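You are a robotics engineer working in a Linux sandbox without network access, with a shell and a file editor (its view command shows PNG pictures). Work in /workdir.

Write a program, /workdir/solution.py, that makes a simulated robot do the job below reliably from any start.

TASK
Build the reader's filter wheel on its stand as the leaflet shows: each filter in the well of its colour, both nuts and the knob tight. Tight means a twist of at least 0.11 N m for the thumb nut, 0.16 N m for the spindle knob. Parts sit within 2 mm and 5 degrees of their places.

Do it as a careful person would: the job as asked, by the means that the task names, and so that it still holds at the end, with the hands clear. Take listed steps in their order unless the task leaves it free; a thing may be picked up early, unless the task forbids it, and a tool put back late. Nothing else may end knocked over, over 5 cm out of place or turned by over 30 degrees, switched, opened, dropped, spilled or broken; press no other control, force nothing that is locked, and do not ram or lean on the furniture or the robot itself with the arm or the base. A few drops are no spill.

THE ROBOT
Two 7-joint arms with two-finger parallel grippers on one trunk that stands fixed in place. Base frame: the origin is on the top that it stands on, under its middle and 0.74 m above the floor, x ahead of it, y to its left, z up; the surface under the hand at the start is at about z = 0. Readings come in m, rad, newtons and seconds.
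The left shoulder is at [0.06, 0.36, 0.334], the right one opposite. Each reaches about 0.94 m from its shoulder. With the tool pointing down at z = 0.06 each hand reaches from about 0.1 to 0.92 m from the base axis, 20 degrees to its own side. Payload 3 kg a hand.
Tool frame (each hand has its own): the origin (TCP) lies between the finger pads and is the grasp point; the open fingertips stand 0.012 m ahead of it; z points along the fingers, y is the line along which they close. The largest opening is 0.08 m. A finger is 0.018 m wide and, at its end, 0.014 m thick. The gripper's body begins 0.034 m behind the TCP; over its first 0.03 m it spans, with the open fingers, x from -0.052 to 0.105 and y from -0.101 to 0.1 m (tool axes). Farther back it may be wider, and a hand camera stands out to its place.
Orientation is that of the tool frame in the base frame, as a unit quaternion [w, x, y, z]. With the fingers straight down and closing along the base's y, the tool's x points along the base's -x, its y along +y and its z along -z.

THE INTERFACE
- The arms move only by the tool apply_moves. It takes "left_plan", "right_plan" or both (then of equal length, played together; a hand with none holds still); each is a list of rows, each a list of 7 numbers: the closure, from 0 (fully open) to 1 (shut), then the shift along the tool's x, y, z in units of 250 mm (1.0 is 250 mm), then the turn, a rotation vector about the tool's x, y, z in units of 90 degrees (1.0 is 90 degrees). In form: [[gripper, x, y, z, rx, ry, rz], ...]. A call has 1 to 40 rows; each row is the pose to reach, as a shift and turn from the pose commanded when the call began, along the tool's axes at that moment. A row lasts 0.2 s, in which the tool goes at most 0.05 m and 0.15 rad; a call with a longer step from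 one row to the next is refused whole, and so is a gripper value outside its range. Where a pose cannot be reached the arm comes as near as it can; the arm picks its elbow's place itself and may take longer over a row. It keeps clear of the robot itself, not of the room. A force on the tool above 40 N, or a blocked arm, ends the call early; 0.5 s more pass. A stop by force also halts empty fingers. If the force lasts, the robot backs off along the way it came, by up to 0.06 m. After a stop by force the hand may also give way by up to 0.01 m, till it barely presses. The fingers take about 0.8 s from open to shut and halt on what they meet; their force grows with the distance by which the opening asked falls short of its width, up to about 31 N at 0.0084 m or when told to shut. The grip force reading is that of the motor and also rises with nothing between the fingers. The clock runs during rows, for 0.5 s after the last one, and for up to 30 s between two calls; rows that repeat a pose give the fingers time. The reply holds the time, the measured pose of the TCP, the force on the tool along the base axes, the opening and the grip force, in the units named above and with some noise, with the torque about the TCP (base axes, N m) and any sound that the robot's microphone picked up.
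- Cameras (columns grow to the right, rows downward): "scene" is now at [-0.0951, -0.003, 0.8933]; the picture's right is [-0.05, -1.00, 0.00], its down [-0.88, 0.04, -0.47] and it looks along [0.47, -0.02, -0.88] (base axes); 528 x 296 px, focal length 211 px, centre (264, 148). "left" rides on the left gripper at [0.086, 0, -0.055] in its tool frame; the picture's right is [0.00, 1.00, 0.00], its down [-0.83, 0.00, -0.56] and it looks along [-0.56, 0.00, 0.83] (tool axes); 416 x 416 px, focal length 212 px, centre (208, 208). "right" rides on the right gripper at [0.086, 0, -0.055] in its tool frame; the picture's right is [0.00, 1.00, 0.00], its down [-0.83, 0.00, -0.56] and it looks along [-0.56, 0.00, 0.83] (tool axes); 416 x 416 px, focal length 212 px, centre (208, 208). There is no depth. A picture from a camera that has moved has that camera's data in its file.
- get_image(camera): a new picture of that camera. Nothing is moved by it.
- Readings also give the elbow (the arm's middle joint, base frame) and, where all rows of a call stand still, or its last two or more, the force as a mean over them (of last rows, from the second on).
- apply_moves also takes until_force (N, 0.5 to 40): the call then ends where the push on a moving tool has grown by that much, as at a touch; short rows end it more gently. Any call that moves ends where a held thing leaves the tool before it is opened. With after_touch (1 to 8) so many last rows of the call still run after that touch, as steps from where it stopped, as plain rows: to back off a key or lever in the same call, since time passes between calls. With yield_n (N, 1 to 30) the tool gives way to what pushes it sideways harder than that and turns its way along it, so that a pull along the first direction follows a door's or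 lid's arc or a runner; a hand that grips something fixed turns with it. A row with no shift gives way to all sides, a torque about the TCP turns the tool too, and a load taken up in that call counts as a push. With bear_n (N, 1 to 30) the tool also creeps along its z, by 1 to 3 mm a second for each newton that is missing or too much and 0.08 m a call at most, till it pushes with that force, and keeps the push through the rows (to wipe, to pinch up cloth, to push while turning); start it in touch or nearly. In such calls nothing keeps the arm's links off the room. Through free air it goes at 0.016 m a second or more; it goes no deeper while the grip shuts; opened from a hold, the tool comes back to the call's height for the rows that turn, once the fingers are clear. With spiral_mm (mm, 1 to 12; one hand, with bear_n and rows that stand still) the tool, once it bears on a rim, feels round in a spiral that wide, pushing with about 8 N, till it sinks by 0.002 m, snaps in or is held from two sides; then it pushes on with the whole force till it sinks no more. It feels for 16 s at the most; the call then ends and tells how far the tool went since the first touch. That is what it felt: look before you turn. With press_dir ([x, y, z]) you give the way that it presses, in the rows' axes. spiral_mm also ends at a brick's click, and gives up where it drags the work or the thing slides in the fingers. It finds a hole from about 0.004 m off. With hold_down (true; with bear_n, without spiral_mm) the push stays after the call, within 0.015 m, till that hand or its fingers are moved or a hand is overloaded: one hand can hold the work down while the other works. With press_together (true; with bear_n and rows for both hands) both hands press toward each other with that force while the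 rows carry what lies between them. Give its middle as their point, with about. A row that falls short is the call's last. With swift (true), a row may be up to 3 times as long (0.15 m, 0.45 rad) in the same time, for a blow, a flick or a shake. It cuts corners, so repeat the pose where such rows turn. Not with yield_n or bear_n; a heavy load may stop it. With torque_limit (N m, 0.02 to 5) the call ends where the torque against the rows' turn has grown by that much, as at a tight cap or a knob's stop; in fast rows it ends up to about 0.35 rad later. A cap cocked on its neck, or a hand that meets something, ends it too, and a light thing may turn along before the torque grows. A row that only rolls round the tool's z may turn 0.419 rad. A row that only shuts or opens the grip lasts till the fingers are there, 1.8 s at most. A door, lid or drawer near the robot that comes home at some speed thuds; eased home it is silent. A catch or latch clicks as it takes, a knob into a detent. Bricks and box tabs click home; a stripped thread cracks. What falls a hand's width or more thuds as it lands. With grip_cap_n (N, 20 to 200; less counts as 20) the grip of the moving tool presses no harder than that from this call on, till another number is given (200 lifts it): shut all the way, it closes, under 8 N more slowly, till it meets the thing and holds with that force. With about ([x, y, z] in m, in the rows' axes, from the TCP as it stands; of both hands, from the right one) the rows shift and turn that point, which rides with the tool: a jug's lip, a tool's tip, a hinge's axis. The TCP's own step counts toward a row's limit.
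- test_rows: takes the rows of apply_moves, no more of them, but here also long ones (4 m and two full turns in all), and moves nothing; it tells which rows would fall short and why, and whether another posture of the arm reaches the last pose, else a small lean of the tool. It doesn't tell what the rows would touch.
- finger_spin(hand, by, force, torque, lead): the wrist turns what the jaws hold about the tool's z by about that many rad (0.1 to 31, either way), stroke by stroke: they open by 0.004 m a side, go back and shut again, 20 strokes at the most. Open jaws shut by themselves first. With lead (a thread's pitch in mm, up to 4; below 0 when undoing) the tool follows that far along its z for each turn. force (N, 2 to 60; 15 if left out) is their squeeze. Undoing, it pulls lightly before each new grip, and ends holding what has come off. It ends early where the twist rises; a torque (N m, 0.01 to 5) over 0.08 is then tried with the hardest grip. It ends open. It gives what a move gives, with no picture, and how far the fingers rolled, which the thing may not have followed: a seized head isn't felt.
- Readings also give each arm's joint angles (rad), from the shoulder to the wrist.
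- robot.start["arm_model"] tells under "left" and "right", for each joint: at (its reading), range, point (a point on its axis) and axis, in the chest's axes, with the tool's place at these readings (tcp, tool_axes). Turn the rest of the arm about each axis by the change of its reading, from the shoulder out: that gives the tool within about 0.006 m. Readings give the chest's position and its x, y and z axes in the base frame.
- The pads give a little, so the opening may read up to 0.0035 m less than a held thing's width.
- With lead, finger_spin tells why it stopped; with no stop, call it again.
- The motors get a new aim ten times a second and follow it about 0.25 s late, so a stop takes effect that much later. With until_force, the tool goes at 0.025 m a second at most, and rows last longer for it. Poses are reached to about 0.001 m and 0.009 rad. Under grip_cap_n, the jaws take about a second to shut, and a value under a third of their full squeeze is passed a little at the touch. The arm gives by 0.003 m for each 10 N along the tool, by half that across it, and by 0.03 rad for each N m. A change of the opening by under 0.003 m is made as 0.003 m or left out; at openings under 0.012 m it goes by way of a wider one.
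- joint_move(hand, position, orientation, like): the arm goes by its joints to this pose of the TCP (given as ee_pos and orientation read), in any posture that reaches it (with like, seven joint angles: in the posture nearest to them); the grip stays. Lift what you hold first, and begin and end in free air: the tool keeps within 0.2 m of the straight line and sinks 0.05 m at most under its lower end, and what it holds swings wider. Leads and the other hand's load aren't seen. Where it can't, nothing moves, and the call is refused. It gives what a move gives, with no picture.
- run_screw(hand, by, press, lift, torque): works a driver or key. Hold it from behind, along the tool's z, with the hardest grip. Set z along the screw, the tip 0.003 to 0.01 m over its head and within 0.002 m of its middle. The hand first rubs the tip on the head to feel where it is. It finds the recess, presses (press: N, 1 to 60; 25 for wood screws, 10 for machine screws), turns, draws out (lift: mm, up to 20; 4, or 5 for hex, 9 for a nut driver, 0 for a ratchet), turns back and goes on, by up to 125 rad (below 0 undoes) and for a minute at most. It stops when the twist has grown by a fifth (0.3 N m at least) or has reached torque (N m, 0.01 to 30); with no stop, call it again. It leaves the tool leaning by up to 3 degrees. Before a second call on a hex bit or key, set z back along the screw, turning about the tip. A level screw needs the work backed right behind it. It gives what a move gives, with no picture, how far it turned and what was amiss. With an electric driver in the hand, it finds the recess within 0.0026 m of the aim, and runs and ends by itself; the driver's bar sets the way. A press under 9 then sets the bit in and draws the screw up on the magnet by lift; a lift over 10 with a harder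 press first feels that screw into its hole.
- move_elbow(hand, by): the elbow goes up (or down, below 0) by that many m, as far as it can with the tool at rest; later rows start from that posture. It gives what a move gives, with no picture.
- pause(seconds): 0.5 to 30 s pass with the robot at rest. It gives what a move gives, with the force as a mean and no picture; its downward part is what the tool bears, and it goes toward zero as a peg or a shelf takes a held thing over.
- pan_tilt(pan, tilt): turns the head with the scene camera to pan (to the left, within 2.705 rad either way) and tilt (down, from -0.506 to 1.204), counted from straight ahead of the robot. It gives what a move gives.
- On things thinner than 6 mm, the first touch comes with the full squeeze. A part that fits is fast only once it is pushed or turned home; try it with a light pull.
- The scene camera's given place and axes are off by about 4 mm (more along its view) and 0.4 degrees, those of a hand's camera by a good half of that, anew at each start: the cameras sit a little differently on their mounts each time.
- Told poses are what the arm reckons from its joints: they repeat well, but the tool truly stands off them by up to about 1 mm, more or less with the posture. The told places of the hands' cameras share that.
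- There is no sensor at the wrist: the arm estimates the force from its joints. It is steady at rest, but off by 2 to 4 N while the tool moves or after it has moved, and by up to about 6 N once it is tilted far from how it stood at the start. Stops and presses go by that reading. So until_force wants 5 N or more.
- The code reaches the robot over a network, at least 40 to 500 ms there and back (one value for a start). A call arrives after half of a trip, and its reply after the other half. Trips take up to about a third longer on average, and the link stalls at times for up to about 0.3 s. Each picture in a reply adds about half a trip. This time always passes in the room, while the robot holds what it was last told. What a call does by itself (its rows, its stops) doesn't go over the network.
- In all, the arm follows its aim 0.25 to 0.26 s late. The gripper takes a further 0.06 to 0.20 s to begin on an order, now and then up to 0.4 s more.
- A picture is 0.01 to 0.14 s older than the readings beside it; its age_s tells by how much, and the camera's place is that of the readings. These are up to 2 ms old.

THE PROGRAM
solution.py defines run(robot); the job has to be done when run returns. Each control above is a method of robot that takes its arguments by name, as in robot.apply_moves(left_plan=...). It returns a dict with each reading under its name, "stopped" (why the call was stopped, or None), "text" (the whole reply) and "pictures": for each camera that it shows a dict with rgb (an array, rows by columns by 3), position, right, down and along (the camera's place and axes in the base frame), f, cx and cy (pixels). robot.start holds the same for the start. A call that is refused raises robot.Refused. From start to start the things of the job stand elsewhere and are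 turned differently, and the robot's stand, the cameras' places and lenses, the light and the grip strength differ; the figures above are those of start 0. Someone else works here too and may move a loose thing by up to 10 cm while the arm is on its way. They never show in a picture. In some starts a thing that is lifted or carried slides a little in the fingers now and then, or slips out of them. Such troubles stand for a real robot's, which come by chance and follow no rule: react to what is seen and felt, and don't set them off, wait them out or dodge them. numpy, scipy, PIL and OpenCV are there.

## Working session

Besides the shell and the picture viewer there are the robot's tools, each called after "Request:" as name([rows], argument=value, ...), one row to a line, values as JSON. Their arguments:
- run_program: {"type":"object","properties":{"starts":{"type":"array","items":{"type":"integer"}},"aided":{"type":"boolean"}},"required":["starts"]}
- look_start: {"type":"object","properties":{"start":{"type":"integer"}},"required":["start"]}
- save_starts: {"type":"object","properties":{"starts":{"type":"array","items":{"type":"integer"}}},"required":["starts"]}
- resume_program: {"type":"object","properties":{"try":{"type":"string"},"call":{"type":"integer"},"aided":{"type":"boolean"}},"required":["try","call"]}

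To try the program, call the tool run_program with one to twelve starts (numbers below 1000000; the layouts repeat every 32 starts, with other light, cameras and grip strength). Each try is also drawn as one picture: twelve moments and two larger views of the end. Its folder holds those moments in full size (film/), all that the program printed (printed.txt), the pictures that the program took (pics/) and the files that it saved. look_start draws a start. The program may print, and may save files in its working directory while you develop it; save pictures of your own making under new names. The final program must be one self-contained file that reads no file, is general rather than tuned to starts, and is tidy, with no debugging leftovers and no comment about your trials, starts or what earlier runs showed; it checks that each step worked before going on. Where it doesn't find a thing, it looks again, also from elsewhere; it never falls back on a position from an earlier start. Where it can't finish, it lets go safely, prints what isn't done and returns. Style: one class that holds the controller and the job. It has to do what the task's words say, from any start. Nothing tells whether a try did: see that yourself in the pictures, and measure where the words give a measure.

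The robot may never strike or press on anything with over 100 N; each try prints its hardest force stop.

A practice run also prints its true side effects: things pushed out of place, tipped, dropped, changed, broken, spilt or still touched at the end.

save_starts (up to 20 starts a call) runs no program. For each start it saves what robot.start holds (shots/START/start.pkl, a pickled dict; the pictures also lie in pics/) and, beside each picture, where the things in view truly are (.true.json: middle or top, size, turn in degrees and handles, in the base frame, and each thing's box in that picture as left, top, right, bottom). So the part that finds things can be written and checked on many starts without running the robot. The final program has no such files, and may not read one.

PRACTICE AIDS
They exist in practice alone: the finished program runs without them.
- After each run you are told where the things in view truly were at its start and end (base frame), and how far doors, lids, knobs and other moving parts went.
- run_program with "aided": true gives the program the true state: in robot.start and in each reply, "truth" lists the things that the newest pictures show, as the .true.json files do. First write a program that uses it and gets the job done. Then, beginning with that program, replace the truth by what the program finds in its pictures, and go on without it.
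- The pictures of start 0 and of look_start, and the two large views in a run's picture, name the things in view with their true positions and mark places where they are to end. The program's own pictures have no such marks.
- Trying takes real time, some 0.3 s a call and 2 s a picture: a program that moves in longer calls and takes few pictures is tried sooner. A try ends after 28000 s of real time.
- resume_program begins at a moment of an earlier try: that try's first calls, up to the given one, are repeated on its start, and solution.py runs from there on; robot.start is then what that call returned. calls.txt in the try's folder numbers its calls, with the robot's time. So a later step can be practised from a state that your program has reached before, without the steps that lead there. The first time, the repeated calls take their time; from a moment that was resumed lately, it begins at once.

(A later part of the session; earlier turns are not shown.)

```bash
cd /workdir && wc -l src/*.py dev/*.py && cat src/a_head.py
```

```text
   320 src/a_head.py
   226 src/b_arm.py
   144 src/c_vision.py
   180 src/d_find.py
   309 src/e_job.py
    36 dev/base.py
    58 dev/dbg.py
     3 dev/ed.py
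    38 dev/ik.py
    17 dev/kin.py
    20 dev/m1.py
    33 dev/m2.py
    32 dev/m3.py
    15 dev/m4.py
    52 dev/meas.py
     5 dev/mk.py
    44 dev/off.py
    59 dev/off2.py
    20 dev/p10.py
    13 dev/p11.py
    24 dev/p12.py
    17 dev/p6.py
    17 dev/p7.py
    38 dev/p8.py
    19 dev/p9.py
    29 dev/probe_common.py
     7 dev/q1.py
    10 dev/sh.py
    19 dev/t1.py
    20 dev/t2.py
    35 dev/t3.py
    18 dev/t4.py
    11 dev/t5.py
    14 dev/t6.py
    29 dev/t7.py
    19 dev/u1.py
    46 dev/u2.py
    16 dev/u3.py
     9 dev/u4.py
    10 dev/w1.py
    17 dev/w2.py
    10 dev/w3.py
    24 dev/w4.py
    12 dev/w5.py
    23 dev/x1.py
    13 dev/x2.py
     5 dev/x3.py
    26 dev/x4.py
    26 dev/x5.py
    26 dev/x6.py
    32 dev/x7.py
     5 dev/x8.py
    14 dev/x9.py
  2264 total
"""Build the plate reader's filter wheel on its stand, in the order of the leaflet.

Lengths are in mm and angles in rad; poses are 4 x 4 matrices in the base frame.
Things are found by matching the edges of their known shapes in the pictures.
"""
from collections import namedtuple
from types import SimpleNamespace

import cv2
import numpy as np
from scipy.sparse.csgraph import dijkstra
from scipy.spatial.transform import Rotation

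inv, norm = np.linalg.inv, np.linalg.norm


class Setback(Exception):
    """The step at hand has to be begun again."""


class Failure(Exception):
    """The job cannot go on."""


# -------------------------------------------------------------------- geometry

def turn(axis, angle):
    """Rotation matrices about the x (0), y (1) or z (2) axis."""
    angle = np.asarray(angle, float)
    i, j = (axis + 1) % 3, (axis + 2) % 3
    out = np.zeros(angle.shape + (3, 3))
    out[..., axis, axis] = 1
    out[..., i, i] = out[..., j, j] = np.cos(angle)
    out[..., j, i], out[..., i, j] = np.sin(angle), -np.sin(angle)
    return out


def frame(x=0.0, y=0.0, z=0.0, yaw=0.0, axes=None):
    pose = np.eye(4)
    pose[:3, :3] = turn(2, yaw) if axes is None else axes
    pose[:3, 3] = x, y, z
    return pose


def pointing_down(x, y, z, yaw=0.0, lean=0.0):
    """A tool pose with the fingers down, leaning about the line along which they close."""
    return frame(x, y, z, axes=turn(2, yaw) @ turn(1, np.pi + lean))


def slanting(side, offset, z, lean):
    """A leaning tool pose that comes from a side (an angle), and stands off the origin to that side."""
    return pointing_down(*polar(offset, side), z, side + np.pi * (lean < 0), lean)


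def drawn_back(tool, height):
    """The tool's pose after it has gone back along its fingers to this height."""
    return tool @ frame(z=(height - tool[2, 3]) / tool[2, 2])


def carry(pose, points):
    return np.asarray(points) @ pose[:3, :3].T + pose[:3, 3]


def yaw_of(pose):
    return np.arctan2(-pose[0, 1], pose[1, 1])


def wrap(angle, period=2 * np.pi):
    return (angle + period / 2) % period - period / 2


def polar(radius, angle):
    return radius * np.cos(angle), radius * np.sin(angle)


def circle(radius, z, count):
    return np.stack([*polar(radius, np.arange(count) * 2 * np.pi / count), np.full(count, z)], 1)


def gap(a, b):
    """Distance between two poses as seen from above."""
    return norm(a[:2, 3] - b[:2, 3])


def difference(a, b):
    """The shift and the rotation vector that lead from pose a to pose b, in a's axes."""
    change = inv(a) @ b
    return np.r_[change[:3, 3], Rotation.from_matrix(change[:3, :3]).as_rotvec()]


def square(half_x, half_y, z):
    corners = [(half_x, half_y, z), (-half_x, half_y, z), (-half_x, -half_y, z), (half_x, -half_y, z)]
    return [(*corners[k - 1], *corners[k]) for k in range(4)]


def block(pose, half_x, half_y, bottom, top, r=0):
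    """An obstacle: a box in the pose's axes, grown sideways by r."""
    return inv(pose @ frame(z=(bottom + top) / 2)), np.array([half_x, half_y, (top - bottom) / 2]), r


def posts(solids):
    return [block(frame(x, y), 0, 0, bottom, top, r) for x, y, r, bottom, top in solids]


def clearance(balls, blocks):
    """The least distance from the blocks for each set of balls (x, y, z, r)."""
    least = np.full(balls.shape[:-2], np.inf)
    for inverse, half, r in blocks:
        out = np.maximum(abs(carry(inverse, balls[..., :3])) - half, 0)
        side = np.maximum(np.hypot(out[..., 0], out[..., 1]) - r, 0)
        least = np.minimum(least, (np.hypot(side, out[..., 2]) - balls[..., 3]).min(-1))
    return least


def placed_balls(poses, balls):
    centres = balls[:, :3] @ poses[:, :3, :3].transpose(0, 2, 1) + poses[:, None, :3, 3]
    return np.dstack([centres, np.tile(balls[:, 3], (len(poses), 1))])


# -------------------------------------------------------------------- the robot

SIDES = {"left": 1, "right": -1}
OTHER = {"left": "right", "right": "left"}
SHOULDERS = {hand: np.array([60, 360 * side, 334.2]) for hand, side in SIDES.items()}
SIGNS = {"left": np.array([-1, 1, -1, 1, -1, 1, -1]), "right": np.ones(7)}
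# The ranges of the joints; the forearm is kept from turning over.
LOWEST = np.array([-2.862, -1.728, -2.862, 0.105, -1.9, -0.576, -3.648])
HIGHEST = np.array([2.862, 1.728, 2.862, 3.037, 1.9, 3.124, 2.077])
UPPER_ARM, FOREARM, WRIST = np.array([(82.5, 0, 316), (-82.5, 0, 384), (-88, 0, 207)])
PARKED = {hand: pointing_down(440, 370 * side, 370) for hand, side in SIDES.items()}
# The foot, bracket and pole of the head's mast, and the bases of the arms.
TRUNK = [block(frame(-5), 0, 0, 0, 62, 51), block(frame(-15), 82, 25, 83, 107, 3), block(frame(-50), 40, 0, 0, 1000, 22)]
for side in SIDES.values():
    TRUNK += posts([(60, 360 * side, r, 0, top) for r, top in ((73, 40), (65, 90), (59, 400))])
    TRUNK += [block(frame(-15, 360 * side), 70, y, 0, top, 8) for y, top in ((89, 15), (69, 90), (45, 140))]
# The robot keeps these balls (x, y, z, r in the tool's frame) out of these posts round the bases of its arms.
GUARD_BALLS = np.array([(0, -81, -51, 31), (0, 81, -51, 31), (91, 0, -72, 27), (-13, 0, -57, 50), (0, 0, -17, 39)])
GUARDS = posts([(60, 360 * side, r, 0, top) for side in SIDES.values() for r, top in ((97, 143), (70, 400))])

# What the hand's camera sees of each finger: outlines of (distance outward from the pad, z).
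FINGER_SEEN = (((-1, 13), (15, 13), (-1, -9), (17, -9)), ((3, -8), (17, -4), (17, -30), (40, -30)))
MOUNT_LEEWAY = (2.5, 2.5, 3.5, 0.005, 0.005, 0.005)

# A way to reach a tool pose. Its cost grows as the arm gets twisted and comes near to its limits or to things.
Way = namedtuple("Way", "cost hand tool joints")
EASY, AWKWARD = 4, 7
YAWS = np.arange(24) * np.pi / 12
# The hand's leans over the bench; from the first to the last it turns by nearly a right angle.
LEANS = (-0.55, -0.4, -0.2, 0.2, 0.35, 0.5, 0.65, 0.8, 0.95)


def hand_balls(opening):
    """Balls (x, y, z, r) in the tool's frame that cover the fingers, the palm, the camera and the flange."""
    fingers = [(x, side * (opening / 2 + y), z, 4) for x in (-5, 5) for side in (1, -1)
               for y, z in ((4, 8), (10, 8), (10, -4), (16, -13), (22, -22), (22, -31))]
    palm = [(x, y, -40, 6) for x in (-15, 15) for y in np.linspace(-97, 97, 23)]
    palm += [(0, y, z, r) for y in np.linspace(-80, 80, 9) for z, r in ((-55, 21), (-85, 27))]
    camera = [(x, side * 7, z, r) for side in (1, -1)
              for x, z, r in ((90, -66, 16), (55, -82, 6), (-40, -56, 13), (-40, -72, 13))]
    flange = [(0, 0, -140, 47), (0, 0, -200, 50), (20, -72, -132, 26), (-20, -72, -132, 26)]
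    return np.array(fingers + palm + camera + flange)


def forward(hand, joints):
    """For each row of joint angles the tool's pose, and balls that cover the arm's links (the shoulder's two first)."""
    q = (np.atleast_2d(joints) * SIGNS[hand]).T
    upper = turn(2, q[0]) @ turn(1, q[1]) @ turn(2, q[2])
    fore = upper @ turn(1, q[3])
    twisted = fore @ turn(2, q[4])
    last = twisted @ turn(1, q[5])
    elbow = SHOULDERS[hand] + upper @ UPPER_ARM
    wrist = elbow + fore @ FOREARM
    tools = np.tile(np.eye(4), (q.shape[1], 1, 1))
    tools[:, :3, :3], tools[:, :3, 3] = last @ turn(2, q[6]), wrist + last @ WRIST
    balls = [(SHOULDERS[hand] + turn(2, q[0]) @ (0, y, 0), 62) for y in (70, -70)]
    balls += [(elbow + upper @ (-82.5, 0, -80), 60), (wrist, 55)]
    balls += [(elbow + upper @ (0, y, 0), 60) for y in (50, -50)]
    balls += [(wrist - fore @ (0, 0, z), 58) for z in (110, 200, 290)]
    balls += [(wrist + twisted @ (0, y, z), 48) for y in (72, -72) for z in (0, -80)]
    return tools, np.stack([np.c_[centre, np.full(len(centre), r)] for centre, r in balls], 1)


def inverse(hand, tool):
    """Joint angles for the tool's pose, a row for each way that the wrist may stand; NaN where there are none."""
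    swings, branches = np.tile(np.arange(-31, 32) * 0.1, 2), np.repeat([1, -1], 63)
    outward = tool[:3, 3] - SHOULDERS[hand]
    q7 = np.arctan2(outward[1], outward[0]) - yaw_of(tool) + swings
    last = tool[:3, :3] @ turn(2, -q7)
    reach = np.einsum("nji,nj->ni", last, outward - last @ WRIST)
    a, b = norm(UPPER_ARM), norm(FOREARM)
    with np.errstate(invalid="ignore"):
        q4 = (np.arccos(((reach ** 2).sum(1) - a * a - b * b) / (2 * a * b))
              + np.arcsin(UPPER_ARM[0] / a) - np.arcsin(FOREARM[0] / b))
        span = turn(1, -q4) @ UPPER_ARM + FOREARM
        q6 = np.arctan2(-reach[:, 0], reach[:, 2]) + branches * np.arccos(span[:, 2] / norm(reach[:, ::2], axis=1))
        bent = np.einsum("nij,nj->ni", turn(1, q6), reach)
        q5 = np.arctan2(0, span[:, 0]) - np.arctan2(bent[:, 1], bent[:, 0])
        upper = last @ turn(1, -q6) @ turn(2, -q5) @ turn(1, -q4)
        sign = np.where(upper[:, 2, 0] < 0, 1, -1)
        joints = np.stack([np.arctan2(sign * upper[:, 1, 2], sign * upper[:, 0, 2]), sign * np.arccos(upper[:, 2, 2]),
                           np.arctan2(sign * upper[:, 2, 1], -sign * upper[:, 2, 0]), q4, q5, q6, q7], 1)
        middle = (LOWEST + HIGHEST) / 2
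        return middle + wrap(joints * SIGNS[hand] - middle)


def twist(joints):
    """How far a posture is from the plain one, with the elbow up and the whole arm in one plane."""
    q2, q3, q5 = joints[..., 1], joints[..., 2], joints[..., 4]
    return 3 * abs(np.sin(q2) * np.sin(q3)) + 0.3 * abs(q3) + abs(q5)


def slack(joints):
    """How far the nearest joint is from the end of its range."""
    return np.nan_to_num(np.minimum(joints - LOWEST, HIGHEST - joints).min(-1))


# -------------------------------------------------------------------- the work

# A shape has upright cylinders (x, y, r, bottom, top), level circles (x, y, r, z) and lines (from, to).
# Screens are cylinders that only hide it. Its lie is its pose in the level frame of its place.
Shape = namedtuple("Shape", "solids rings lines screens lie", defaults=([], [], [], [], np.eye(4)))

# The wheel's x axis runs through its index hole, and the stand's through its red pin.
HUES = {"red": 1, "orange": 22, "yellow": 53, "green": 131, "teal": 182, "blue": 225, "violet": 263}
WELLS = {colour: frame(yaw=np.radians(22.5 + 45 * k)) @ frame(52) for k, colour in enumerate([*HUES, "white"])}
STUDS = ((0, 63), (0, -63))
SPINDLE = [(0, 0, 5, 28, 74.5), (0, 0, 3, 74.5, 87)]
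STUD_HOLES = Shape(rings=[(*at, 2.9, 2) for at in STUDS])
SHAPES = {
    "stand": Shape([(0, 0, 38, 8, 28), (31, 0, 2.4, 28, 39.5)] + SPINDLE,
                   [(x, y, 4, 9.5) for x in (-76, 76) for y in (-76, 76)], square(85, 85, 7.5)),
    "tray": Shape(lines=square(50, 95, 6)),
    "leaflet": Shape(lines=[(0, -210, 2, 0, 210, 2), (0, -210, 2, 88, -210, 178), (0, 210, 2, 88, 210, 178)]),
    "wheel": Shape([(0, 0, 72, 0, 8), (0, 0, 18, 8, 33)] + [(*at, 2.5, 8, 31) for at in STUDS],
                   [(*at[:2, 3], 16.7, 8) for at in WELLS.values()] + [(0, 0, 5.15, 34), (31, 0, 2.85, 8)]),
    "plate": Shape([(0, 0, 72, 0, 3), (0, 0, 23.7, 3, 15.2)],
                   [(*at[:2, 3], 9.2, 2) for at in WELLS.values()] + STUD_HOLES.rings + [(0, 0, 18.6, 15.2)]),
    "filter": Shape([(0, 0, 12.4, 1, 14)], [(0, 0, 9.6, 14.2)]),
    "nut": Shape([(0, 0, 10, 3.8, 14.3)], [(0, 0, 2.9, 14.3)]),
    "pulley": Shape([(0, 0, 21.2, 0, 14)], [(0, 0, 5.6, 14)]),
    "knob": Shape([(0, 0, 15.6, 5.5, 16.5)], [(0, 0, 13, 19)]),
}
# What shows besides once a small part has fallen over.
UNDERSIDES = {
    "filter": Shape(rings=[(0, 0, 9.6, 0.8)]),
    "nut": Shape([(0, 0, 6.5, 0, 3.8)], [(0, 0, 2.9, 0)]),
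    "pulley": Shape(rings=[(0, 0, 5.6, 0)]),
    "knob": Shape([(0, 0, 7, 0, 5.5)], [(0, 0, 3, 0)]),
}
# How a part may lie, in quarter turns from upright. On its side, its top points along x.
UPRIGHT, SIDEWAYS, INVERTED = 0, 1, 2

# radius and top: its size. grip and width: the TCP's height over its underside, and its width there.
# entry: the height of its underside where it first meets the assembly. ways: in how many turns it fits.
# pitch and torque: its thread, and the least twist (N m) at which it counts as tight.
Part = namedtuple("Part", "radius top grip width entry ways pitch torque", defaults=(24, 0, 0))
PARTS = {
    "wheel": Part(72, 34, 30, 36, 88, 1),
    "plate": Part(72, 15, 17.5, 48, 63, 2),
    "filter": Part(12.5, 14, 19.5, 25, 40),
    "nut": Part(10, 14, 16.5, 20, 61, pitch=0.8, torque=0.11),
    "pulley": Part(21.3, 14, 14.5, 43, 88),
    "knob": Part(16, 19, 17, 32, 88, pitch=1.0, torque=0.16),
}
DISCS = ("wheel", "plate")
THREAD_TURNS = 6

# The steps of the leaflet; a seat is the part's pose in the frame of the stand.
Step = namedtuple("Step", "name kind seat colour", defaults=(None,))
STEPS = [
    Step("wheel", "wheel", frame(z=28)),
    *[Step(f"{colour} filter", "filter", frame(z=31) @ WELLS[colour], colour)
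      for colour in ("teal", "blue", "violet", "white", "red", "orange", "yellow", "green")],
    Step("retaining plate", "plate", frame(z=45)),
    *[Step(f"thumb nut {k + 1}", "nut", frame(*at, 48)) for k, at in enumerate(STUDS)],
    Step("drive pulley", "pulley", frame(z=62)),
    Step("spindle knob", "knob", frame(z=76.5)),
]

TRAVEL_HEIGHT = 130
ATTEMPTS = 16
# Tool poses (x, y, z, yaw) from which a hand's camera sees the stand, relative to it.
STAND_VIEWS = ((0, 0, 160, -0.8), (40, -50, 140, 0.2), (-30, 0, 200, 1.2), (40, 50, 140, 2.4), (0, 0, 160, 3.6))
# Tool poses (x, y, yaw) from which the bench is seen at first, and those used where a part is missing.
FIRST_VIEWS = {"right": [(260, -30, np.pi), (420, -400, np.pi), (400, -380, 0), (380, -20, 0)],
               "left": [(420, 360, -np.pi), (420, 360, 0)]}
MORE_VIEWS = [(x, y, yaw) for x in (220, 420) for y in (-450, -200, 0, 200, 450) for yaw in (-1.6, 1.6)]


def moved(items, pose):
    """Cylinders or circles, set down at a level pose."""
    return [(*carry(pose, (x, y, 0))[:2], r, *np.add(heights, pose[2, 3])) for x, y, r, *heights in items]


def shape_of(kind, tip):
    """A part's shape as it lies."""
    shape, part = SHAPES[kind], PARTS[kind]
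    if tip == UPRIGHT:
        return shape
    middle = frame(z=part.radius if tip == SIDEWAYS else part.top / 2, axes=turn(1, tip * np.pi / 2))
    return Shape(shape.solids + UNDERSIDES[kind].solids, shape.rings + UNDERSIDES[kind].rings,
                 lie=middle @ frame(z=-part.top / 2))


def flat_tips(kind):
    """The ways in which a part lies on a face that can be told apart."""
    return (UPRIGHT, INVERTED) if PARTS[kind].pitch else (UPRIGHT,)


def tipping_grip(part, tip, side, lean):
    """A slanting grip whose fingertips keep off both the part's lowest face and the one ahead of them."""
    if tip == SIDEWAYS:
        return slanting(side, 15 - part.top / 2, max(part.radius, 16.5), lean)
    return slanting(side, max(15 - part.radius, 0), 16.5, lean)


def colour_of(tint):
    if abs(tint) < 0.11:
        return "white"
    return min(HUES, key=lambda name: abs(wrap(np.angle(tint) - np.radians(HUES[name]))))
```

```bash
cd /workdir && cat src/b_arm.py
```

```text
class Builder:
    """The controller and the job."""

    def __init__(self, robot):
        self.robot = robot
        self.state = dict(robot.start)
        self.opening = {hand: 80 for hand in SIDES}
        self.hand = "right"     # the hand at work; the other one is parked
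        self.held = None        # the part in it, with its pose in the tool's frame
        self.mounts = {camera: np.eye(4) for camera in ("scene", *SIDES)}
        self.balance = {}       # each hand camera's colour gains
        self.stands = {}        # the stand's pose as each hand sees it
        self.wheel_play = 0.0   # how far the wheel is turned against the stand
        self.room = [block(frame(700), 300, 700, 0, 280)]   # until the leaflet is found, all that it may fill
        self.floors = []        # low, flat things on which a part may lie
        self.loose = []         # the parts seen lying about
        self.done = []
        self.attempt = 0        # the more often a step has been begun, the more the choice of ways varies
        self.dice = np.random.default_rng(0)

    # ---------------------------------------------------------------- moves

    def call(self, control, **arguments):
        reply = getattr(self.robot, control)(**arguments)
        self.state.update(reply)
        return reply

    def pose(self, hand):
        w, *xyz = self.state[f"{hand}_orientation"]
        return frame(*np.multiply(self.state[f"{hand}_ee_pos"], 1000), axes=Rotation.from_quat([*xyz, w]).as_matrix())

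    def joints(self, hand):
        return np.array(self.state[f"{hand}_joint angles"])

    def width(self, hand):
        return 1000 * self.state[f"{hand}_grip_width"]

    def plan_of(self, changes, openings=None):
        """The rows for shifts and turns of the tool, as the robot takes them."""
        openings = np.full(len(changes), self.opening[self.hand]) if openings is None else np.array(openings)
        rows = np.c_[1 - openings / 80, changes[:, :3] / 250, changes[:, 3:] / (np.pi / 2)]
        return {f"{self.hand}_plan": rows.tolist()}

    def play(self, changes, openings=None, **options):
        """Run rows, and tell why they were stopped, if they were."""
        return self.call("apply_moves", **self.plan_of(changes, openings), **options)["stopped"]

    def move(self, goal):
        """Go in a straight line through free air, easing in at the end."""
        whole = difference(self.pose(self.hand), goal)
        count = int(max(norm(whole[:3]) / 30, norm(whole[3:]) / 0.09)) + 1
        stopped = self.play(np.outer(np.sin(np.arange(1, count + 1) / count * np.pi / 2), whole))
        self.check_hold()
        if stopped:
            raise Setback(stopped)

    def feel(self, goal, stride=2.5):
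        """Go slowly in a straight line, as far as the goal or the first touch."""
        whole = difference(self.pose(self.hand), goal)
        count = min(int(max(norm(whole[:3]) / stride, norm(whole[3:]) / 0.05)) + 1, 40)
        self.play(np.outer(np.arange(1, count + 1) / count, whole), until_force=15)
        self.check_hold()

    def rise(self, height=TRAVEL_HEIGHT):
        tool = self.pose(self.hand)
        if tool[2, 3] < height - 10:
            self.move(drawn_back(tool, height))

    def grip(self, opening):
        self.opening[self.hand] = opening
        self.play(np.zeros((2, 6)))

    def check_hold(self):
        if self.held and self.width(self.hand) < PARTS[self.held.kind].width - 5:
            self.held = None
            self.opening[self.hand] = 40
            raise Setback("it slipped out of the fingers")

    # ---------------------------------------------------------------- planning

    def fitted(self, pose):
        """The shape of all that sits on the stand so far, set down at a pose."""
        return Shape(*[[item for step in self.done for item in moved(SHAPES[step.kind][k], pose @ step.seat)]
                       for k in (0, 1)])

    def fixtures(self):
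        """The obstacles that stay where they are."""
        blocks = TRUNK + self.room + self.floors
        for stand in list(self.stands.values())[:1]:
            blocks += posts(moved(SHAPES["stand"].solids, stand) + self.fitted(stand).solids)
        return blocks

    def obstacles(self):
        return self.fixtures() + posts([s for t in self.loose for s in moved(SHAPES[t.kind].solids, t.pose)])

    @staticmethod
    def arm_blocks(hand, joints):
        tools, balls = forward(hand, joints)
        return posts([(x, y, r, z - r, z + r) for x, y, z, r in balls[0]]) + [block(tools[0], 0, 0, -250, 12, 108)]

    @staticmethod
    def nearest_posture(hand, tool, like=None):
        """The joint angles for a pose that are nearest to the given ones, or that leave the arm untwisted."""
        joints = inverse(hand, tool)
        cost = twist(joints) if like is None else norm(joints - like, axis=1)
        cost = np.where(slack(joints) > 0.12, cost, np.inf)
        return joints[cost.argmin()] if np.isfinite(cost.min()) else None

    def rank(self, hand, tools, opening, height=TRAVEL_HEIGHT, dearest=99):
        """The ways for a hand to reach one of some tool poses from above, each with its posture at the height."""
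        if not tools:
            return []
        lines = np.array([[drawn_back(tool, z) for z in np.linspace(tool[2, 3], height, 5)] for tool in tools])
        balls = placed_balls(lines.reshape(-1, 4, 4), hand_balls(opening)).reshape(len(tools), -1, 4)
        parked = self.arm_blocks(OTHER[hand], self.nearest_posture(OTHER[hand], PARKED[OTHER[hand]]))
        guard = clearance(placed_balls(lines.reshape(-1, 4, 4), GUARD_BALLS).reshape(len(tools), -1, 4), GUARDS)
        room = np.minimum(clearance(balls, self.obstacles() + parked), guard + 4)
        room *= (balls[..., 2] - balls[..., 3]).min(1) > 1
        ways = []
        for line, free in zip(lines[room > 0.7], room[room > 0.7]):
            joints = np.stack([inverse(hand, line[0]), inverse(hand, line[-1])], 1)
            margin = slack(joints).min(1)
            fine = margin > 0.12
            if not fine.any():
                continue
            joints = joints[fine]
            links = forward(hand, joints.reshape(-1, 7))[1][:, 2:].reshape(len(joints), -1, 4)
            elbow_room = np.minimum(clearance(links, TRUNK + self.room + parked), links[..., 2].min(1) - 80)
            lean = np.hypot(*line[0][:2, 2])
            cost = (twist(joints).max(1) + 20 * np.maximum(0.2 - margin[fine], 0)
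                    + 0.06 * np.maximum(50 - elbow_room, 0) + 100 * (elbow_room < 8)
                    + 0.15 * abs(joints[:, 1] - self.joints(hand)).max(1) + 0.5 * (hand != self.hand)
                    + 0.1 * max(20 - free, 0) + 15 / min(free, 20) + 3 * (lean > 0.05) + 5 * lean)
            ways += [Way(cost[k], hand, line[0], joints[k, 1]) for k in cost.argsort()[:9:4] if cost[k] < dearest]
        return ways

    def go_over(self, choices, opening, height=TRAVEL_HEIGHT, dearest=99):
        """Bring a hand over the best of the tool poses listed for each. Returns that pose, or None if none can be had."""
        ways = [way for hand, tools in choices.items() for way in self.rank(hand, tools, opening, height, dearest)]
        ways.sort(key=lambda way: way.cost + self.dice.uniform(0, self.attempt / 2))
        for _, hand, tool, joints in ways[:3] + ways[3:63:6]:
            if hand != self.hand:
                self.park()
                self.hand = hand
            if self.travel(joints):
                way_down = np.outer(np.linspace(0.2, 1, 5), difference(self.pose(hand), tool @ frame(z=4)))
                if tool[2, 3] == height or "fall short" not in self.call("test_rows", **self.plan_of(way_down))["text"]:
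                    return tool
        return None

    def sweep(self, joints):
        """For some postures of the arm at work: the tool's places, and how far it and its load are from all else."""
        hand = self.hand
        tools, links = forward(hand, joints)
        balls = hand_balls(self.width(hand))
        if self.held:
            rim = np.vstack([circle(PARTS[self.held.kind].radius * k - 8, 8, 16) for k in (1, 0.6)])
            balls = np.vstack([balls, np.c_[carry(self.held.grasp, rim), np.full(len(rim), 8)]])
        balls = np.hstack([links[:, 2:], placed_balls(tools, balls)])
        free = clearance(balls, self.fixtures() + self.arm_blocks(OTHER[hand], self.joints(OTHER[hand])))
        return tools[:, :3, 3], np.minimum(free, (balls[..., 2] - balls[..., 3]).min(1) - 35)

    def is_clear(self, start, end):
        """Whether the robot may take the direct way from one posture to the other, and touches nothing on it."""
        places, free = self.sweep(np.linspace(start, end, 8 + int(10 * abs(end - start).max())))
        stray = norm(places[:, None] - np.linspace(places[0], places[-1], 20), axis=2).min(1)
        return (free.min() > min(20, 0.8 * free[0] - 1, 0.8 * free[-1] - 1) and stray.max() < 180
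                and places[:, 2].min() > min(places[0, 2], places[-1, 2]) - 35)

    def route(self, goal):
        """The postures through which the arm gets to the goal; empty if no way is found."""
        hand, start = self.hand, self.joints(self.hand)
        if self.is_clear(start, goal):
            return [goal]
        stops = []
        for joints in (start, goal):
            tool = forward(hand, joints)[0][0]
            for shift in ((0, 0, 110), (90, 0, 0), (90, 0, 110), (0, 90 * SIDES[hand], 60), (-60, 0, 200)):
                stops.append(self.nearest_posture(hand, frame(*shift) @ tool, joints))
        stops = np.vstack([*(joints for joints in stops if joints is not None),
                           np.linspace(start, goal, 150) + self.dice.normal(0, 0.3, (150, 7))])
        places, free = self.sweep(stops)
        nodes = np.vstack([start, goal, stops[(slack(stops) > 0.12) & (free > 25) & (places[:, 2] < 450)][:45]])
        costs = abs(nodes[:, None] - nodes).max(2) + 1
        known = set()
        while True:
            onward = dijkstra(costs, indices=1, return_predecessors=True)[1]
            if onward[0] < 0 or len(known) > 200:
                return []
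            path = [0]
            while path[-1] != 1:
                path.append(onward[path[-1]])
            for a, b in zip(path, path[1:]):
                if (a, b) not in known:
                    known.add((a, b))
                    if not self.is_clear(nodes[a], nodes[b]):
                        costs[a, b] = costs[b, a] = np.inf
                        break
            else:
                return list(nodes[path[1:]])

    def travel(self, goal):
        """Go by the joints to a posture. Tells whether there was a way."""
        route = self.route(goal)
        for joints in route:
            tool = forward(self.hand, joints)[0][0]
            *xyz, w = Rotation.from_matrix(tool[:3, :3]).as_quat().tolist()
            try:
                reply = self.call("joint_move", hand=self.hand, position=(tool[:3, 3] / 1000).tolist(),
                                  orientation=[w, *xyz], like=joints.tolist())
            except self.robot.Refused:
                return False
            self.check_hold()
            if reply["stopped"]:
                raise Setback(reply["stopped"])
        return bool(route)

    def park(self):
        self.rise()
        goal = self.nearest_posture(self.hand, PARKED[self.hand])
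        if abs(goal - self.joints(self.hand)).max() > 0.1 and not self.travel(goal):
            self.rise(300)
            if not self.travel(goal):
                raise Failure(f"the {self.hand} arm finds no way to its resting place")
```

```bash
cd /workdir && cat src/c_vision.py
```

```text
    # ---------------------------------------------------------------- pictures

    def look(self, camera):
        """Take a picture and work out its edge directions and the part that the hand leaves free."""
        raw = self.call("get_image", camera=camera)["pictures"][camera]
        rgb = np.asarray(raw["rgb"], np.float32)
        axes = np.stack([raw["right"], raw["down"], raw["along"]], 1)
        view = SimpleNamespace(camera=camera, rgb=rgb, f=raw["f"], centre=np.array([raw["cx"], raw["cy"]]) - 0.5,
                               told=frame(*np.array(raw["position"]) * 1000, axes=axes),
                               tone=cv2.GaussianBlur(np.sqrt(rgb + 8), (0, 0), 0.7))
        view.free = np.zeros(rgb.shape[:2], np.float32)
        view.free[3:-3, 3:-3] = 1
        if camera in SIDES:
            view.tool, view.joints = self.pose(camera), {hand: self.joints(hand) for hand in SIDES}
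            view.free[372:] = 0
            for side in (1, -1):
                for piece in FINGER_SEEN:
                    corners = [(x, side * (self.width(camera) / 2 + y), z) for x in (-11, 11) for y, z in piece]
                    hull = cv2.convexHull(self.project(view, carry(view.tool, corners)).round().astype(np.int32))
                    cv2.fillConvexPoly(view.free, hull, 0)
        view.field = self.edge_field(view.tone) * view.free[..., None]
        return view

    @staticmethod
    def edge_field(tone):
        """Per pixel the doubled direction of the colour gradient, of length 1 on a clear edge."""
        du, dv = cv2.Scharr(tone, -1, 1, 0), cv2.Scharr(tone, -1, 0, 1)
        uu, vv, uv = (du * du).sum(2), (dv * dv).sum(2), (du * dv).sum(2)
        energy = uu + vv
        return np.dstack([uu - vv, 2 * uv]) / (energy + 6 * np.median(energy[energy > 0]) + 2)[..., None]

    def camera(self, view):
        return view.told @ self.mounts[view.camera]

    def project(self, view, points):
        local = carry(inv(self.camera(view)), points)
        return view.centre + view.f * local[..., :2] / np.maximum(local[..., 2:], 1)

    @staticmethod
    def sample(image, pixels):
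        grid = np.clip(pixels, -9, 9999).astype(np.float32).reshape(len(pixels), -1, 2)
        return cv2.remap(image, grid, None, cv2.INTER_LINEAR).reshape(pixels.shape[:-1] + image.shape[2:])

    @staticmethod
    def outline(shape, eye):
        """The points of a shape's edges that are seen from the eye, and the edges' directions there."""
        points, along = [], []
        lines = list(shape.lines)
        rings = list(shape.rings)
        for x, y, r, bottom, top in shape.solids:
            rings += [(x, y, r, bottom), (x, y, r, top)]
            distance = np.hypot(eye[0] - x, eye[1] - y)
            if distance > 1.5 * r and top - bottom > 9:
                for side in (1, -1):
                    dx, dy = polar(r, np.arctan2(eye[1] - y, eye[0] - x) + side * np.arccos(r / distance))
                    lines.append((x + dx, y + dy, bottom, x + dx, y + dy, top))
        for x, y, r, z in rings:
            spokes = circle(1, 0, int(8 * np.sqrt(r)))
            points.append((x, y, z) + r * spokes)
            along.append(spokes[:, [1, 0, 2]] * (-1, 1, 0))
        for line in np.array(lines, float):
            step = line[3:] - line[:3]
            count = int(2 * np.sqrt(norm(step)) - 4)
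            points.append(line[:3] + np.linspace(0, 1, count + 2)[1:-1, None] * step)
            along.append(np.tile(step / norm(step), (count, 1)))
        points, along = np.vstack(points), np.vstack(along)
        sight = eye - points
        seen = np.ones(len(points), bool)
        for x, y, r, bottom, top in shape.solids + shape.screens:
            first, last = np.sort(np.maximum(([[bottom], [top]] - points[:, 2]) / sight[:, 2], 0), axis=0)
            offset = (x, y) - points[:, :2]
            nearest = np.clip((offset * sight[:, :2]).sum(1) / (sight[:, :2] ** 2).sum(1), first, last)
            beyond = np.where(sight[:, 2] > 0, points[:, 2] > top - 2, points[:, 2] < bottom + 2)
            seen &= beyond | (norm(offset - nearest[:, None] * sight[:, :2], axis=1) > r - 0.05)
        return points[seen], along[seen]

    def edges_at(self, view, shape, pose):
        """A placed shape's seen edge points and, in the picture, their places and normals."""
        pose = pose @ shape.lie
        points, along = self.outline(shape, carry(inv(pose), self.camera(view)[:3, 3]))
        pixels = self.project(view, carry(pose, points))
        along = self.project(view, carry(pose, points + 0.1 * along)) - pixels
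        return carry(pose, points), pixels, along[:, ::-1] * (1, -1) / (norm(along, axis=1)[:, None] + 1e-9)

    def match(self, view, shape, pose, shifts=((0, 0, 0),), blur=0.0):
        """How well the picture shows the shape (0 to 1) at each of these shifts from the pose."""
        points, _, normal = self.edges_at(view, shape, pose)
        pixels = self.project(view, points + np.asarray(shifts, float)[:, None])
        field = cv2.GaussianBlur(view.field, (0, 0), blur) if blur else view.field
        wanted = np.stack([normal[:, 0] ** 2 - normal[:, 1] ** 2, 2 * normal[:, 0] * normal[:, 1]], 1)
        total = np.einsum("spk,pk->s", self.sample(field, pixels), wanted)
        return total / np.maximum(self.sample(view.free, pixels).sum(1), 0.6 * len(points))

    def search(self, views, shape, pose, reach, step, turns=(0,), blur=0.0):
        """The best match on a level grid round the pose, and its score."""
        steps = np.arange(-(reach // step), reach // step + 1) * step
        shifts = np.array([(x, y, 0) for x in steps for y in steps])
        scores = np.array([np.mean([self.match(view, shape, pose @ frame(yaw=angle), shifts, blur)
                                    for view in views], 0) for angle in turns])
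        k, s = np.unravel_index(scores.argmax(), scores.shape)
        return frame(*shifts[s]) @ pose @ frame(yaw=turns[k]), scores.max()

    def nearest_edges(self, view, pixels, normal, reach):
        """Distance along each normal to the best edge within reach (px), and whether there is one."""
        steps = np.arange(-reach - 1, reach + 1.01, 0.25)
        strips = pixels[:, None] + steps[:, None] * normal[:, None]
        tangent = normal[:, None, ::-1] * (1, -1)
        profile = sum(self.sample(view.tone, strips + k * tangent) for k in (-1, 0, 1)) / 3
        slope, steps = norm(profile[:, 4:] - profile[:, :-4], axis=2), steps[2:-2]
        before, peak, after = slope[:, :-2], slope[:, 1:-1], slope[:, 2:]
        worth = peak * (peak >= before) * (peak > after) * np.exp(-(steps[1:-1] / reach) ** 2)
        best = np.arange(len(pixels)), worth.argmax(1)
        bend = np.minimum(before - 2 * peak + after, -1e-6)[best]
        distance = steps[1:-1][best[1]] + 0.125 * (before - after)[best] / bend
        place = pixels + distance[:, None] * normal
        return distance, (worth[best] > 0) & (norm(self.sample(view.field, place), axis=1) > 0.4)

    def fit(self, views, shape, pose, leeway, reach=3.0, calibrate=False):
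        """Refine a pose on the pictures' edges, and with calibrate the camera's mount as well.

        leeway tells how far the pose may be off along and about the base's axes.
        """
        prior = 1 / np.square(np.r_[leeway, MOUNT_LEEWAY if calibrate else np.zeros(6)] + 1e-6)
        total = np.zeros(12)
        for span in np.geomspace(reach, 1.2, 8):
            lhs, rhs = np.diag(prior), -prior * total
            for view in views:
                points, pixels, normal = self.edges_at(view, shape, pose)
                distance, found = self.nearest_edges(view, pixels, normal, span)
                eye, axes = self.camera(view)[:3, 3], self.camera(view)[:3, :3]
                slant = ((pixels - view.centre) * normal).sum(1)
                pull = np.c_[view.f * normal, -slant] @ axes.T / ((points - eye) @ axes[:, 2])[:, None]
                rows = np.c_[pull, np.cross(points - pose[:3, 3], pull),
                             -pull @ axes, -np.cross(points - eye, pull) @ axes]
                weight = found / (1 + (3 * distance / span) ** 2)
                lhs += rows.T @ (weight[:, None] * rows)
                rhs += rows.T @ (weight * distance)
            step = np.linalg.solve(lhs, rhs)
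            total += step
            pose = frame(*pose[:3, 3] + step[:3], axes=Rotation.from_rotvec(step[3:6]).as_matrix() @ pose[:3, :3])
            if calibrate:
                self.mounts[views[0].camera] @= frame(*step[6:9], axes=Rotation.from_rotvec(step[9:]).as_matrix())
        return pose
```

```bash
cd /workdir && cat src/d_find.py
```

```text
    def colours_at(self, view, points):
        """The colours of those points that the picture shows."""
        pixels = self.project(view, points)[None]
        return self.sample(view.rgb, pixels)[self.sample(view.free, pixels) > 0.99] + 6

    def tint(self, view, points):
        """The hue and saturation at some points, as the angle and size of a complex number."""
        colours = self.colours_at(view, points)
        if len(colours) < len(points) / 3:
            return 0j
        colour = np.median(colours, 0) * self.balance[view.camera]
        return colour @ np.exp(2j * np.pi * np.arange(3) / 3) / colour.sum()

    def circles(self, view, radii, z, step):
        """The places where the picture shows a level circle with one of these radii at this height."""
        eye = self.camera(view)[:3, 3]
        steps = np.arange(-1, 1, step / (1.6 * eye[2])) * 1.6 * eye[2]
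        ground = np.stack(np.meshgrid(eye[0] + steps, eye[1] + steps, z, indexing="ij"), -1)[:, :, 0]
        pixels = self.project(view, ground)
        free = (self.sample(view.free, pixels) > 0.99).astype(np.float32)
        field = self.edge_field(self.sample(view.tone, pixels) * free[..., None]) * cv2.erode(free, None)[..., None]
        best = 0
        for r in radii:
            size = int(r / step) + 3
            v, u = np.mgrid[-size:size + 1, -size:size + 1]
            ring = np.exp(-(np.hypot(u, v) - r / step) ** 2)
            ring = ring / ring.sum() * np.exp(2j * np.arctan2(v, u))
            best = np.maximum(best, cv2.filter2D(field[..., 0], -1, ring.real) + cv2.filter2D(field[..., 1], -1, ring.imag))
        peaks = best == cv2.dilate(best, np.ones((int(2 * min(radii) / step) | 1,) * 2))
        return ground[peaks & (best > 0.22)][:, :2]

    # ---------------------------------------------------------------- finding things

    def key_marks(self, view, kind, pose):
        """How well a disc's turn agrees with the colours of the wells, or with the holes for the studs."""
        if kind == "plate":
            return self.match(view, STUD_HOLES, pose)[0]
        return sum((self.tint(view, carry(pose @ WELLS[colour], circle(14.7, 8, 16)))
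                    * np.exp(-1j * np.radians(hue))).real for colour, hue in HUES.items())

    def sight(self, view, forms, guess, turn_known=False):
        """The part in one of these forms (kind, tip) that best fits the picture near a pose."""
        found = []
        for kind, tip in forms:
            grid = (6, 1)
            if kind in DISCS or tip == SIDEWAYS:
                grid = (6, 2, np.radians(np.arange(-21, 22, 3)) if kind in DISCS or turn_known else YAWS, 1.0)
            pose = self.search([view], shape_of(kind, tip), guess, *grid)[0]
            leeway = (3, 3, 0, 0, 0, 0.1 * (len(grid) > 2))
            pose = self.fit([view], shape_of(kind, tip), pose, leeway, reach=2.0)
            found.append((self.match(view, shape_of(kind, tip), pose)[0], kind, tip, pose, leeway))
        score, kind, tip, pose, leeway = max(found, key=lambda item: item[0])
        shape, tint = shape_of(kind, tip), 0j
        if kind in DISCS and not turn_known:
            pose = max((pose @ frame(yaw=k * np.pi / 4) for k in range(8)), key=lambda p: self.key_marks(view, kind, p))
            pose = self.fit([view], shape, pose, leeway, reach=2.0)
            score = self.match(view, shape, pose)[0]
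        eye = carry(inv(pose @ shape.lie), self.camera(view)[:3, 3])
        if kind == "filter":
            wall = circle(12.5, 8, 48)
            wall = wall[wall[:, :2] @ eye[:2] > 7 * norm(eye[:2])]
            tint = max((self.tint(view, carry(pose @ shape.lie, points)) for points in (circle(11, 14, 32), wall)), key=abs)
        return SimpleNamespace(kind=kind, tip=tip, pose=pose, tint=tint, score=score, trust=score - norm(eye) / 1000)

    def forget(self, thing):
        """Take all that lies in a thing's place off the map, and return it."""
        apart = [gap(t.pose, thing.pose) > PARTS[thing.kind].radius + PARTS[t.kind].radius - 3 for t in self.loose]
        there = [t for t, stays in zip(self.loose, apart) if not stays]
        self.loose = [t for t, stays in zip(self.loose, apart) if stays]
        return there

    def note(self, thing):
        """Put a sighting on the map, unless a better one lies in its place."""
        rivals = self.forget(thing) + [thing]
        best = max(rivals, key=lambda t: t.trust + 0.4 * (t.kind in DISCS))
        best.tint = max((t.tint for t in rivals if t.kind == best.kind), key=abs)
        self.loose.append(best)

    def floor_at(self, x, y):
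        """The height of what a part would lie on."""
        probe = np.array([(x, y, 3, 0)])
        return max([0] + [2 * floor[1][2] for floor in self.floors if clearance(probe, [floor]) == 0])

    def is_hidden(self, view, pose, screens):
        """Whether one of some obstacles stands between the camera and a part."""
        sight_line = np.linspace(pose[:3, 3] + (0, 0, 9), self.camera(view)[:3, 3], 40)
        return clearance(np.c_[sight_line, np.full(40, 4)], screens) <= 0

    def scan(self, view):
        """Put all the parts that a picture shows on the map."""
        eye = self.camera(view)[:3, 3]
        for kinds, z, step in ((DISCS, 4, 3), ([kind for kind in PARTS if kind not in DISCS], 14, 1.25)):
            screens = self.fixtures() + self.arm_blocks(OTHER[view.camera], view.joints[OTHER[view.camera]])
            if kinds != DISCS:
                screens += posts([s for t in self.loose if t.kind in DISCS for s in moved(SHAPES[t.kind].solids, t.pose)])
            for x, y in self.circles(view, [PARTS[kind].radius for kind in kinds], z, step):
                floor = self.floor_at(x, y)
                x, y = (x, y) + (eye[:2] - (x, y)) * floor / (eye[2] - z)
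                if x > -40 and not self.is_hidden(view, frame(x, y, floor), screens):
                    thing = self.sight(view, [(kind, UPRIGHT) for kind in kinds], frame(x, y, floor))
                    if thing.score > 0.58:
                        self.note(thing)

    def look_from(self, hands, x, y, z, yaw):
        """A picture from a pose of either of the hands, or None if it can't be reached."""
        if self.go_over({hand: [pointing_down(x, y, z, yaw)] for hand in hands}, 80, z) is not None:
            return self.look(self.hand)
        return None

    def calibrate(self, hand, guess):
        """Look at the stand from all sides: that tells its place, and how the hand's camera is mounted."""
        views = []
        for x, y, z, yaw in STAND_VIEWS:
            yaw *= -SIDES[hand]
            views.append(self.look_from([hand], *guess[:3, 3] + turn(2, yaw) @ (x, y, z), yaw))
        views, shape = [view for view in views if view], SHAPES["stand"]
        if len(views) < 3:
            raise Setback(f"the {hand} hand does not get over the stand")
        each = [self.fit([view], shape, self.search([view], shape, guess, 24, 2, (-0.03, 0, 0.03), 1.5)[0],
                         (5, 5, 5, 0, 0, 0.05), reach=5) for view in views]
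        rows = np.vstack([np.c_[-self.camera(view)[:3, :3], np.eye(3)[:, :2]] for view in views])
        answer = np.linalg.lstsq(rows, np.concatenate([pose[:3, 3] for pose in each]), rcond=None)[0]
        self.mounts[hand] @= frame(*answer[:3])
        yaw = np.median([difference(guess, pose)[5] for pose in each]) + yaw_of(guess)
        stand = self.fit(views, shape, frame(*answer[3:], 0, yaw), (5, 5, 0.3, 0, 0, 0.05), calibrate=True)
        if np.mean([self.match(view, shape, stand) for view in views]) < 0.45:
            self.mounts[hand] = np.eye(4)
            raise Setback("the stand is not where it seemed to be")
        bench = np.vstack([self.colours_at(view, carry(stand, circle(135, 0, 100))) for view in views])
        self.balance[hand] = (0.85, 1, 1.12) / np.median(bench / bench.mean(1, keepdims=True), 0)
        self.stands[hand] = stand
        return views

    def furnish(self, stand, leaflet, tray, doubt):
        """Set up the obstacles: the leaflet's slope, the walls and the next bench, the stand's base and the tray."""
        slope = leaflet @ frame(axes=turn(1, np.arctan2(88, 178))) @ frame(85)
        self.room = [block(slope, 85, 210, -100, 297 + doubt, doubt), block(stand @ frame(-900), 500, 2000, 0, 2000, 10),
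                     block(stand @ frame(0, -1100), 2000, 500, 0, 2000, 10), block(stand @ frame(0, 1120), 2000, 500, 0, 180)]
        self.floors = [block(stand, 85, 85, 0, 8), block(tray, 50, 95, 0, 7)]

    def survey(self, pan):
        """Find the stand and its surroundings with the head's camera, then look at the bench with each hand."""
        self.call("pan_tilt", pan=pan, tilt=1.12)
        scene = [self.look("scene")]
        stand, score = self.search(scene, SHAPES["stand"], frame(300, 0, 0, np.pi), 200, 5, blur=0.5)
        if score < 0.25:
            raise Setback("the stand is not in sight")
        x, y = stand[:2, 3]
        leaflet = self.search(scene, SHAPES["leaflet"], frame(x + 190, y), 130, 5, np.arange(-10, 11) * 0.03, 0.5)[0]
        tray = self.search(scene, SHAPES["tray"], frame(x, y - 200), 150, 5, (-0.1, 0, 0.1), 0.5)[0]
        self.furnish(stand, leaflet, tray, 20)
        views = []
        for hand, places in FIRST_VIEWS.items():
            views += self.calibrate(hand, stand)
            views += filter(None, [self.look_from([hand], x, y, 220, yaw) for x, y, yaw in places])
        leaflet = self.search(views, SHAPES["leaflet"], leaflet, 16, 2, np.arange(-2, 3) * 0.01, 1.5)[0]
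        tray = self.search(views, SHAPES["tray"], tray, 16, 2, (-0.03, 0, 0.03), 1)[0]
        self.furnish(self.stands["right"], leaflet, tray, 5)
        for view in views:
            self.scan(view)

    def find(self, step):
        """The likeliest part on the map for a step. Where there is none, look round, nearby at first."""
        x, y = self.pose(self.hand)[:2, 3]
        yaw = yaw_of(self.pose(self.hand))
        places = [(x, y, yaw + k * np.pi / 2) for k in (0, 2)]
        places += sorted(MORE_VIEWS + FIRST_VIEWS["left"] + FIRST_VIEWS["right"],
                         key=lambda place: np.hypot(place[0] - x, place[1] - y))
        while True:
            things = [t for t in self.loose if t.kind == step.kind]
            likely = [t for t in things if step.colour in (None, colour_of(t.tint))]
            if likely:
                return max(likely, key=lambda t: t.trust)
            if not places:
                raise Failure(f"the {step.name} is nowhere to be seen")
            x, y, yaw = places.pop(0)
            view = self.look_from(SIDES, x, y, 220, yaw)
            if view:
                self.scan(view)
```

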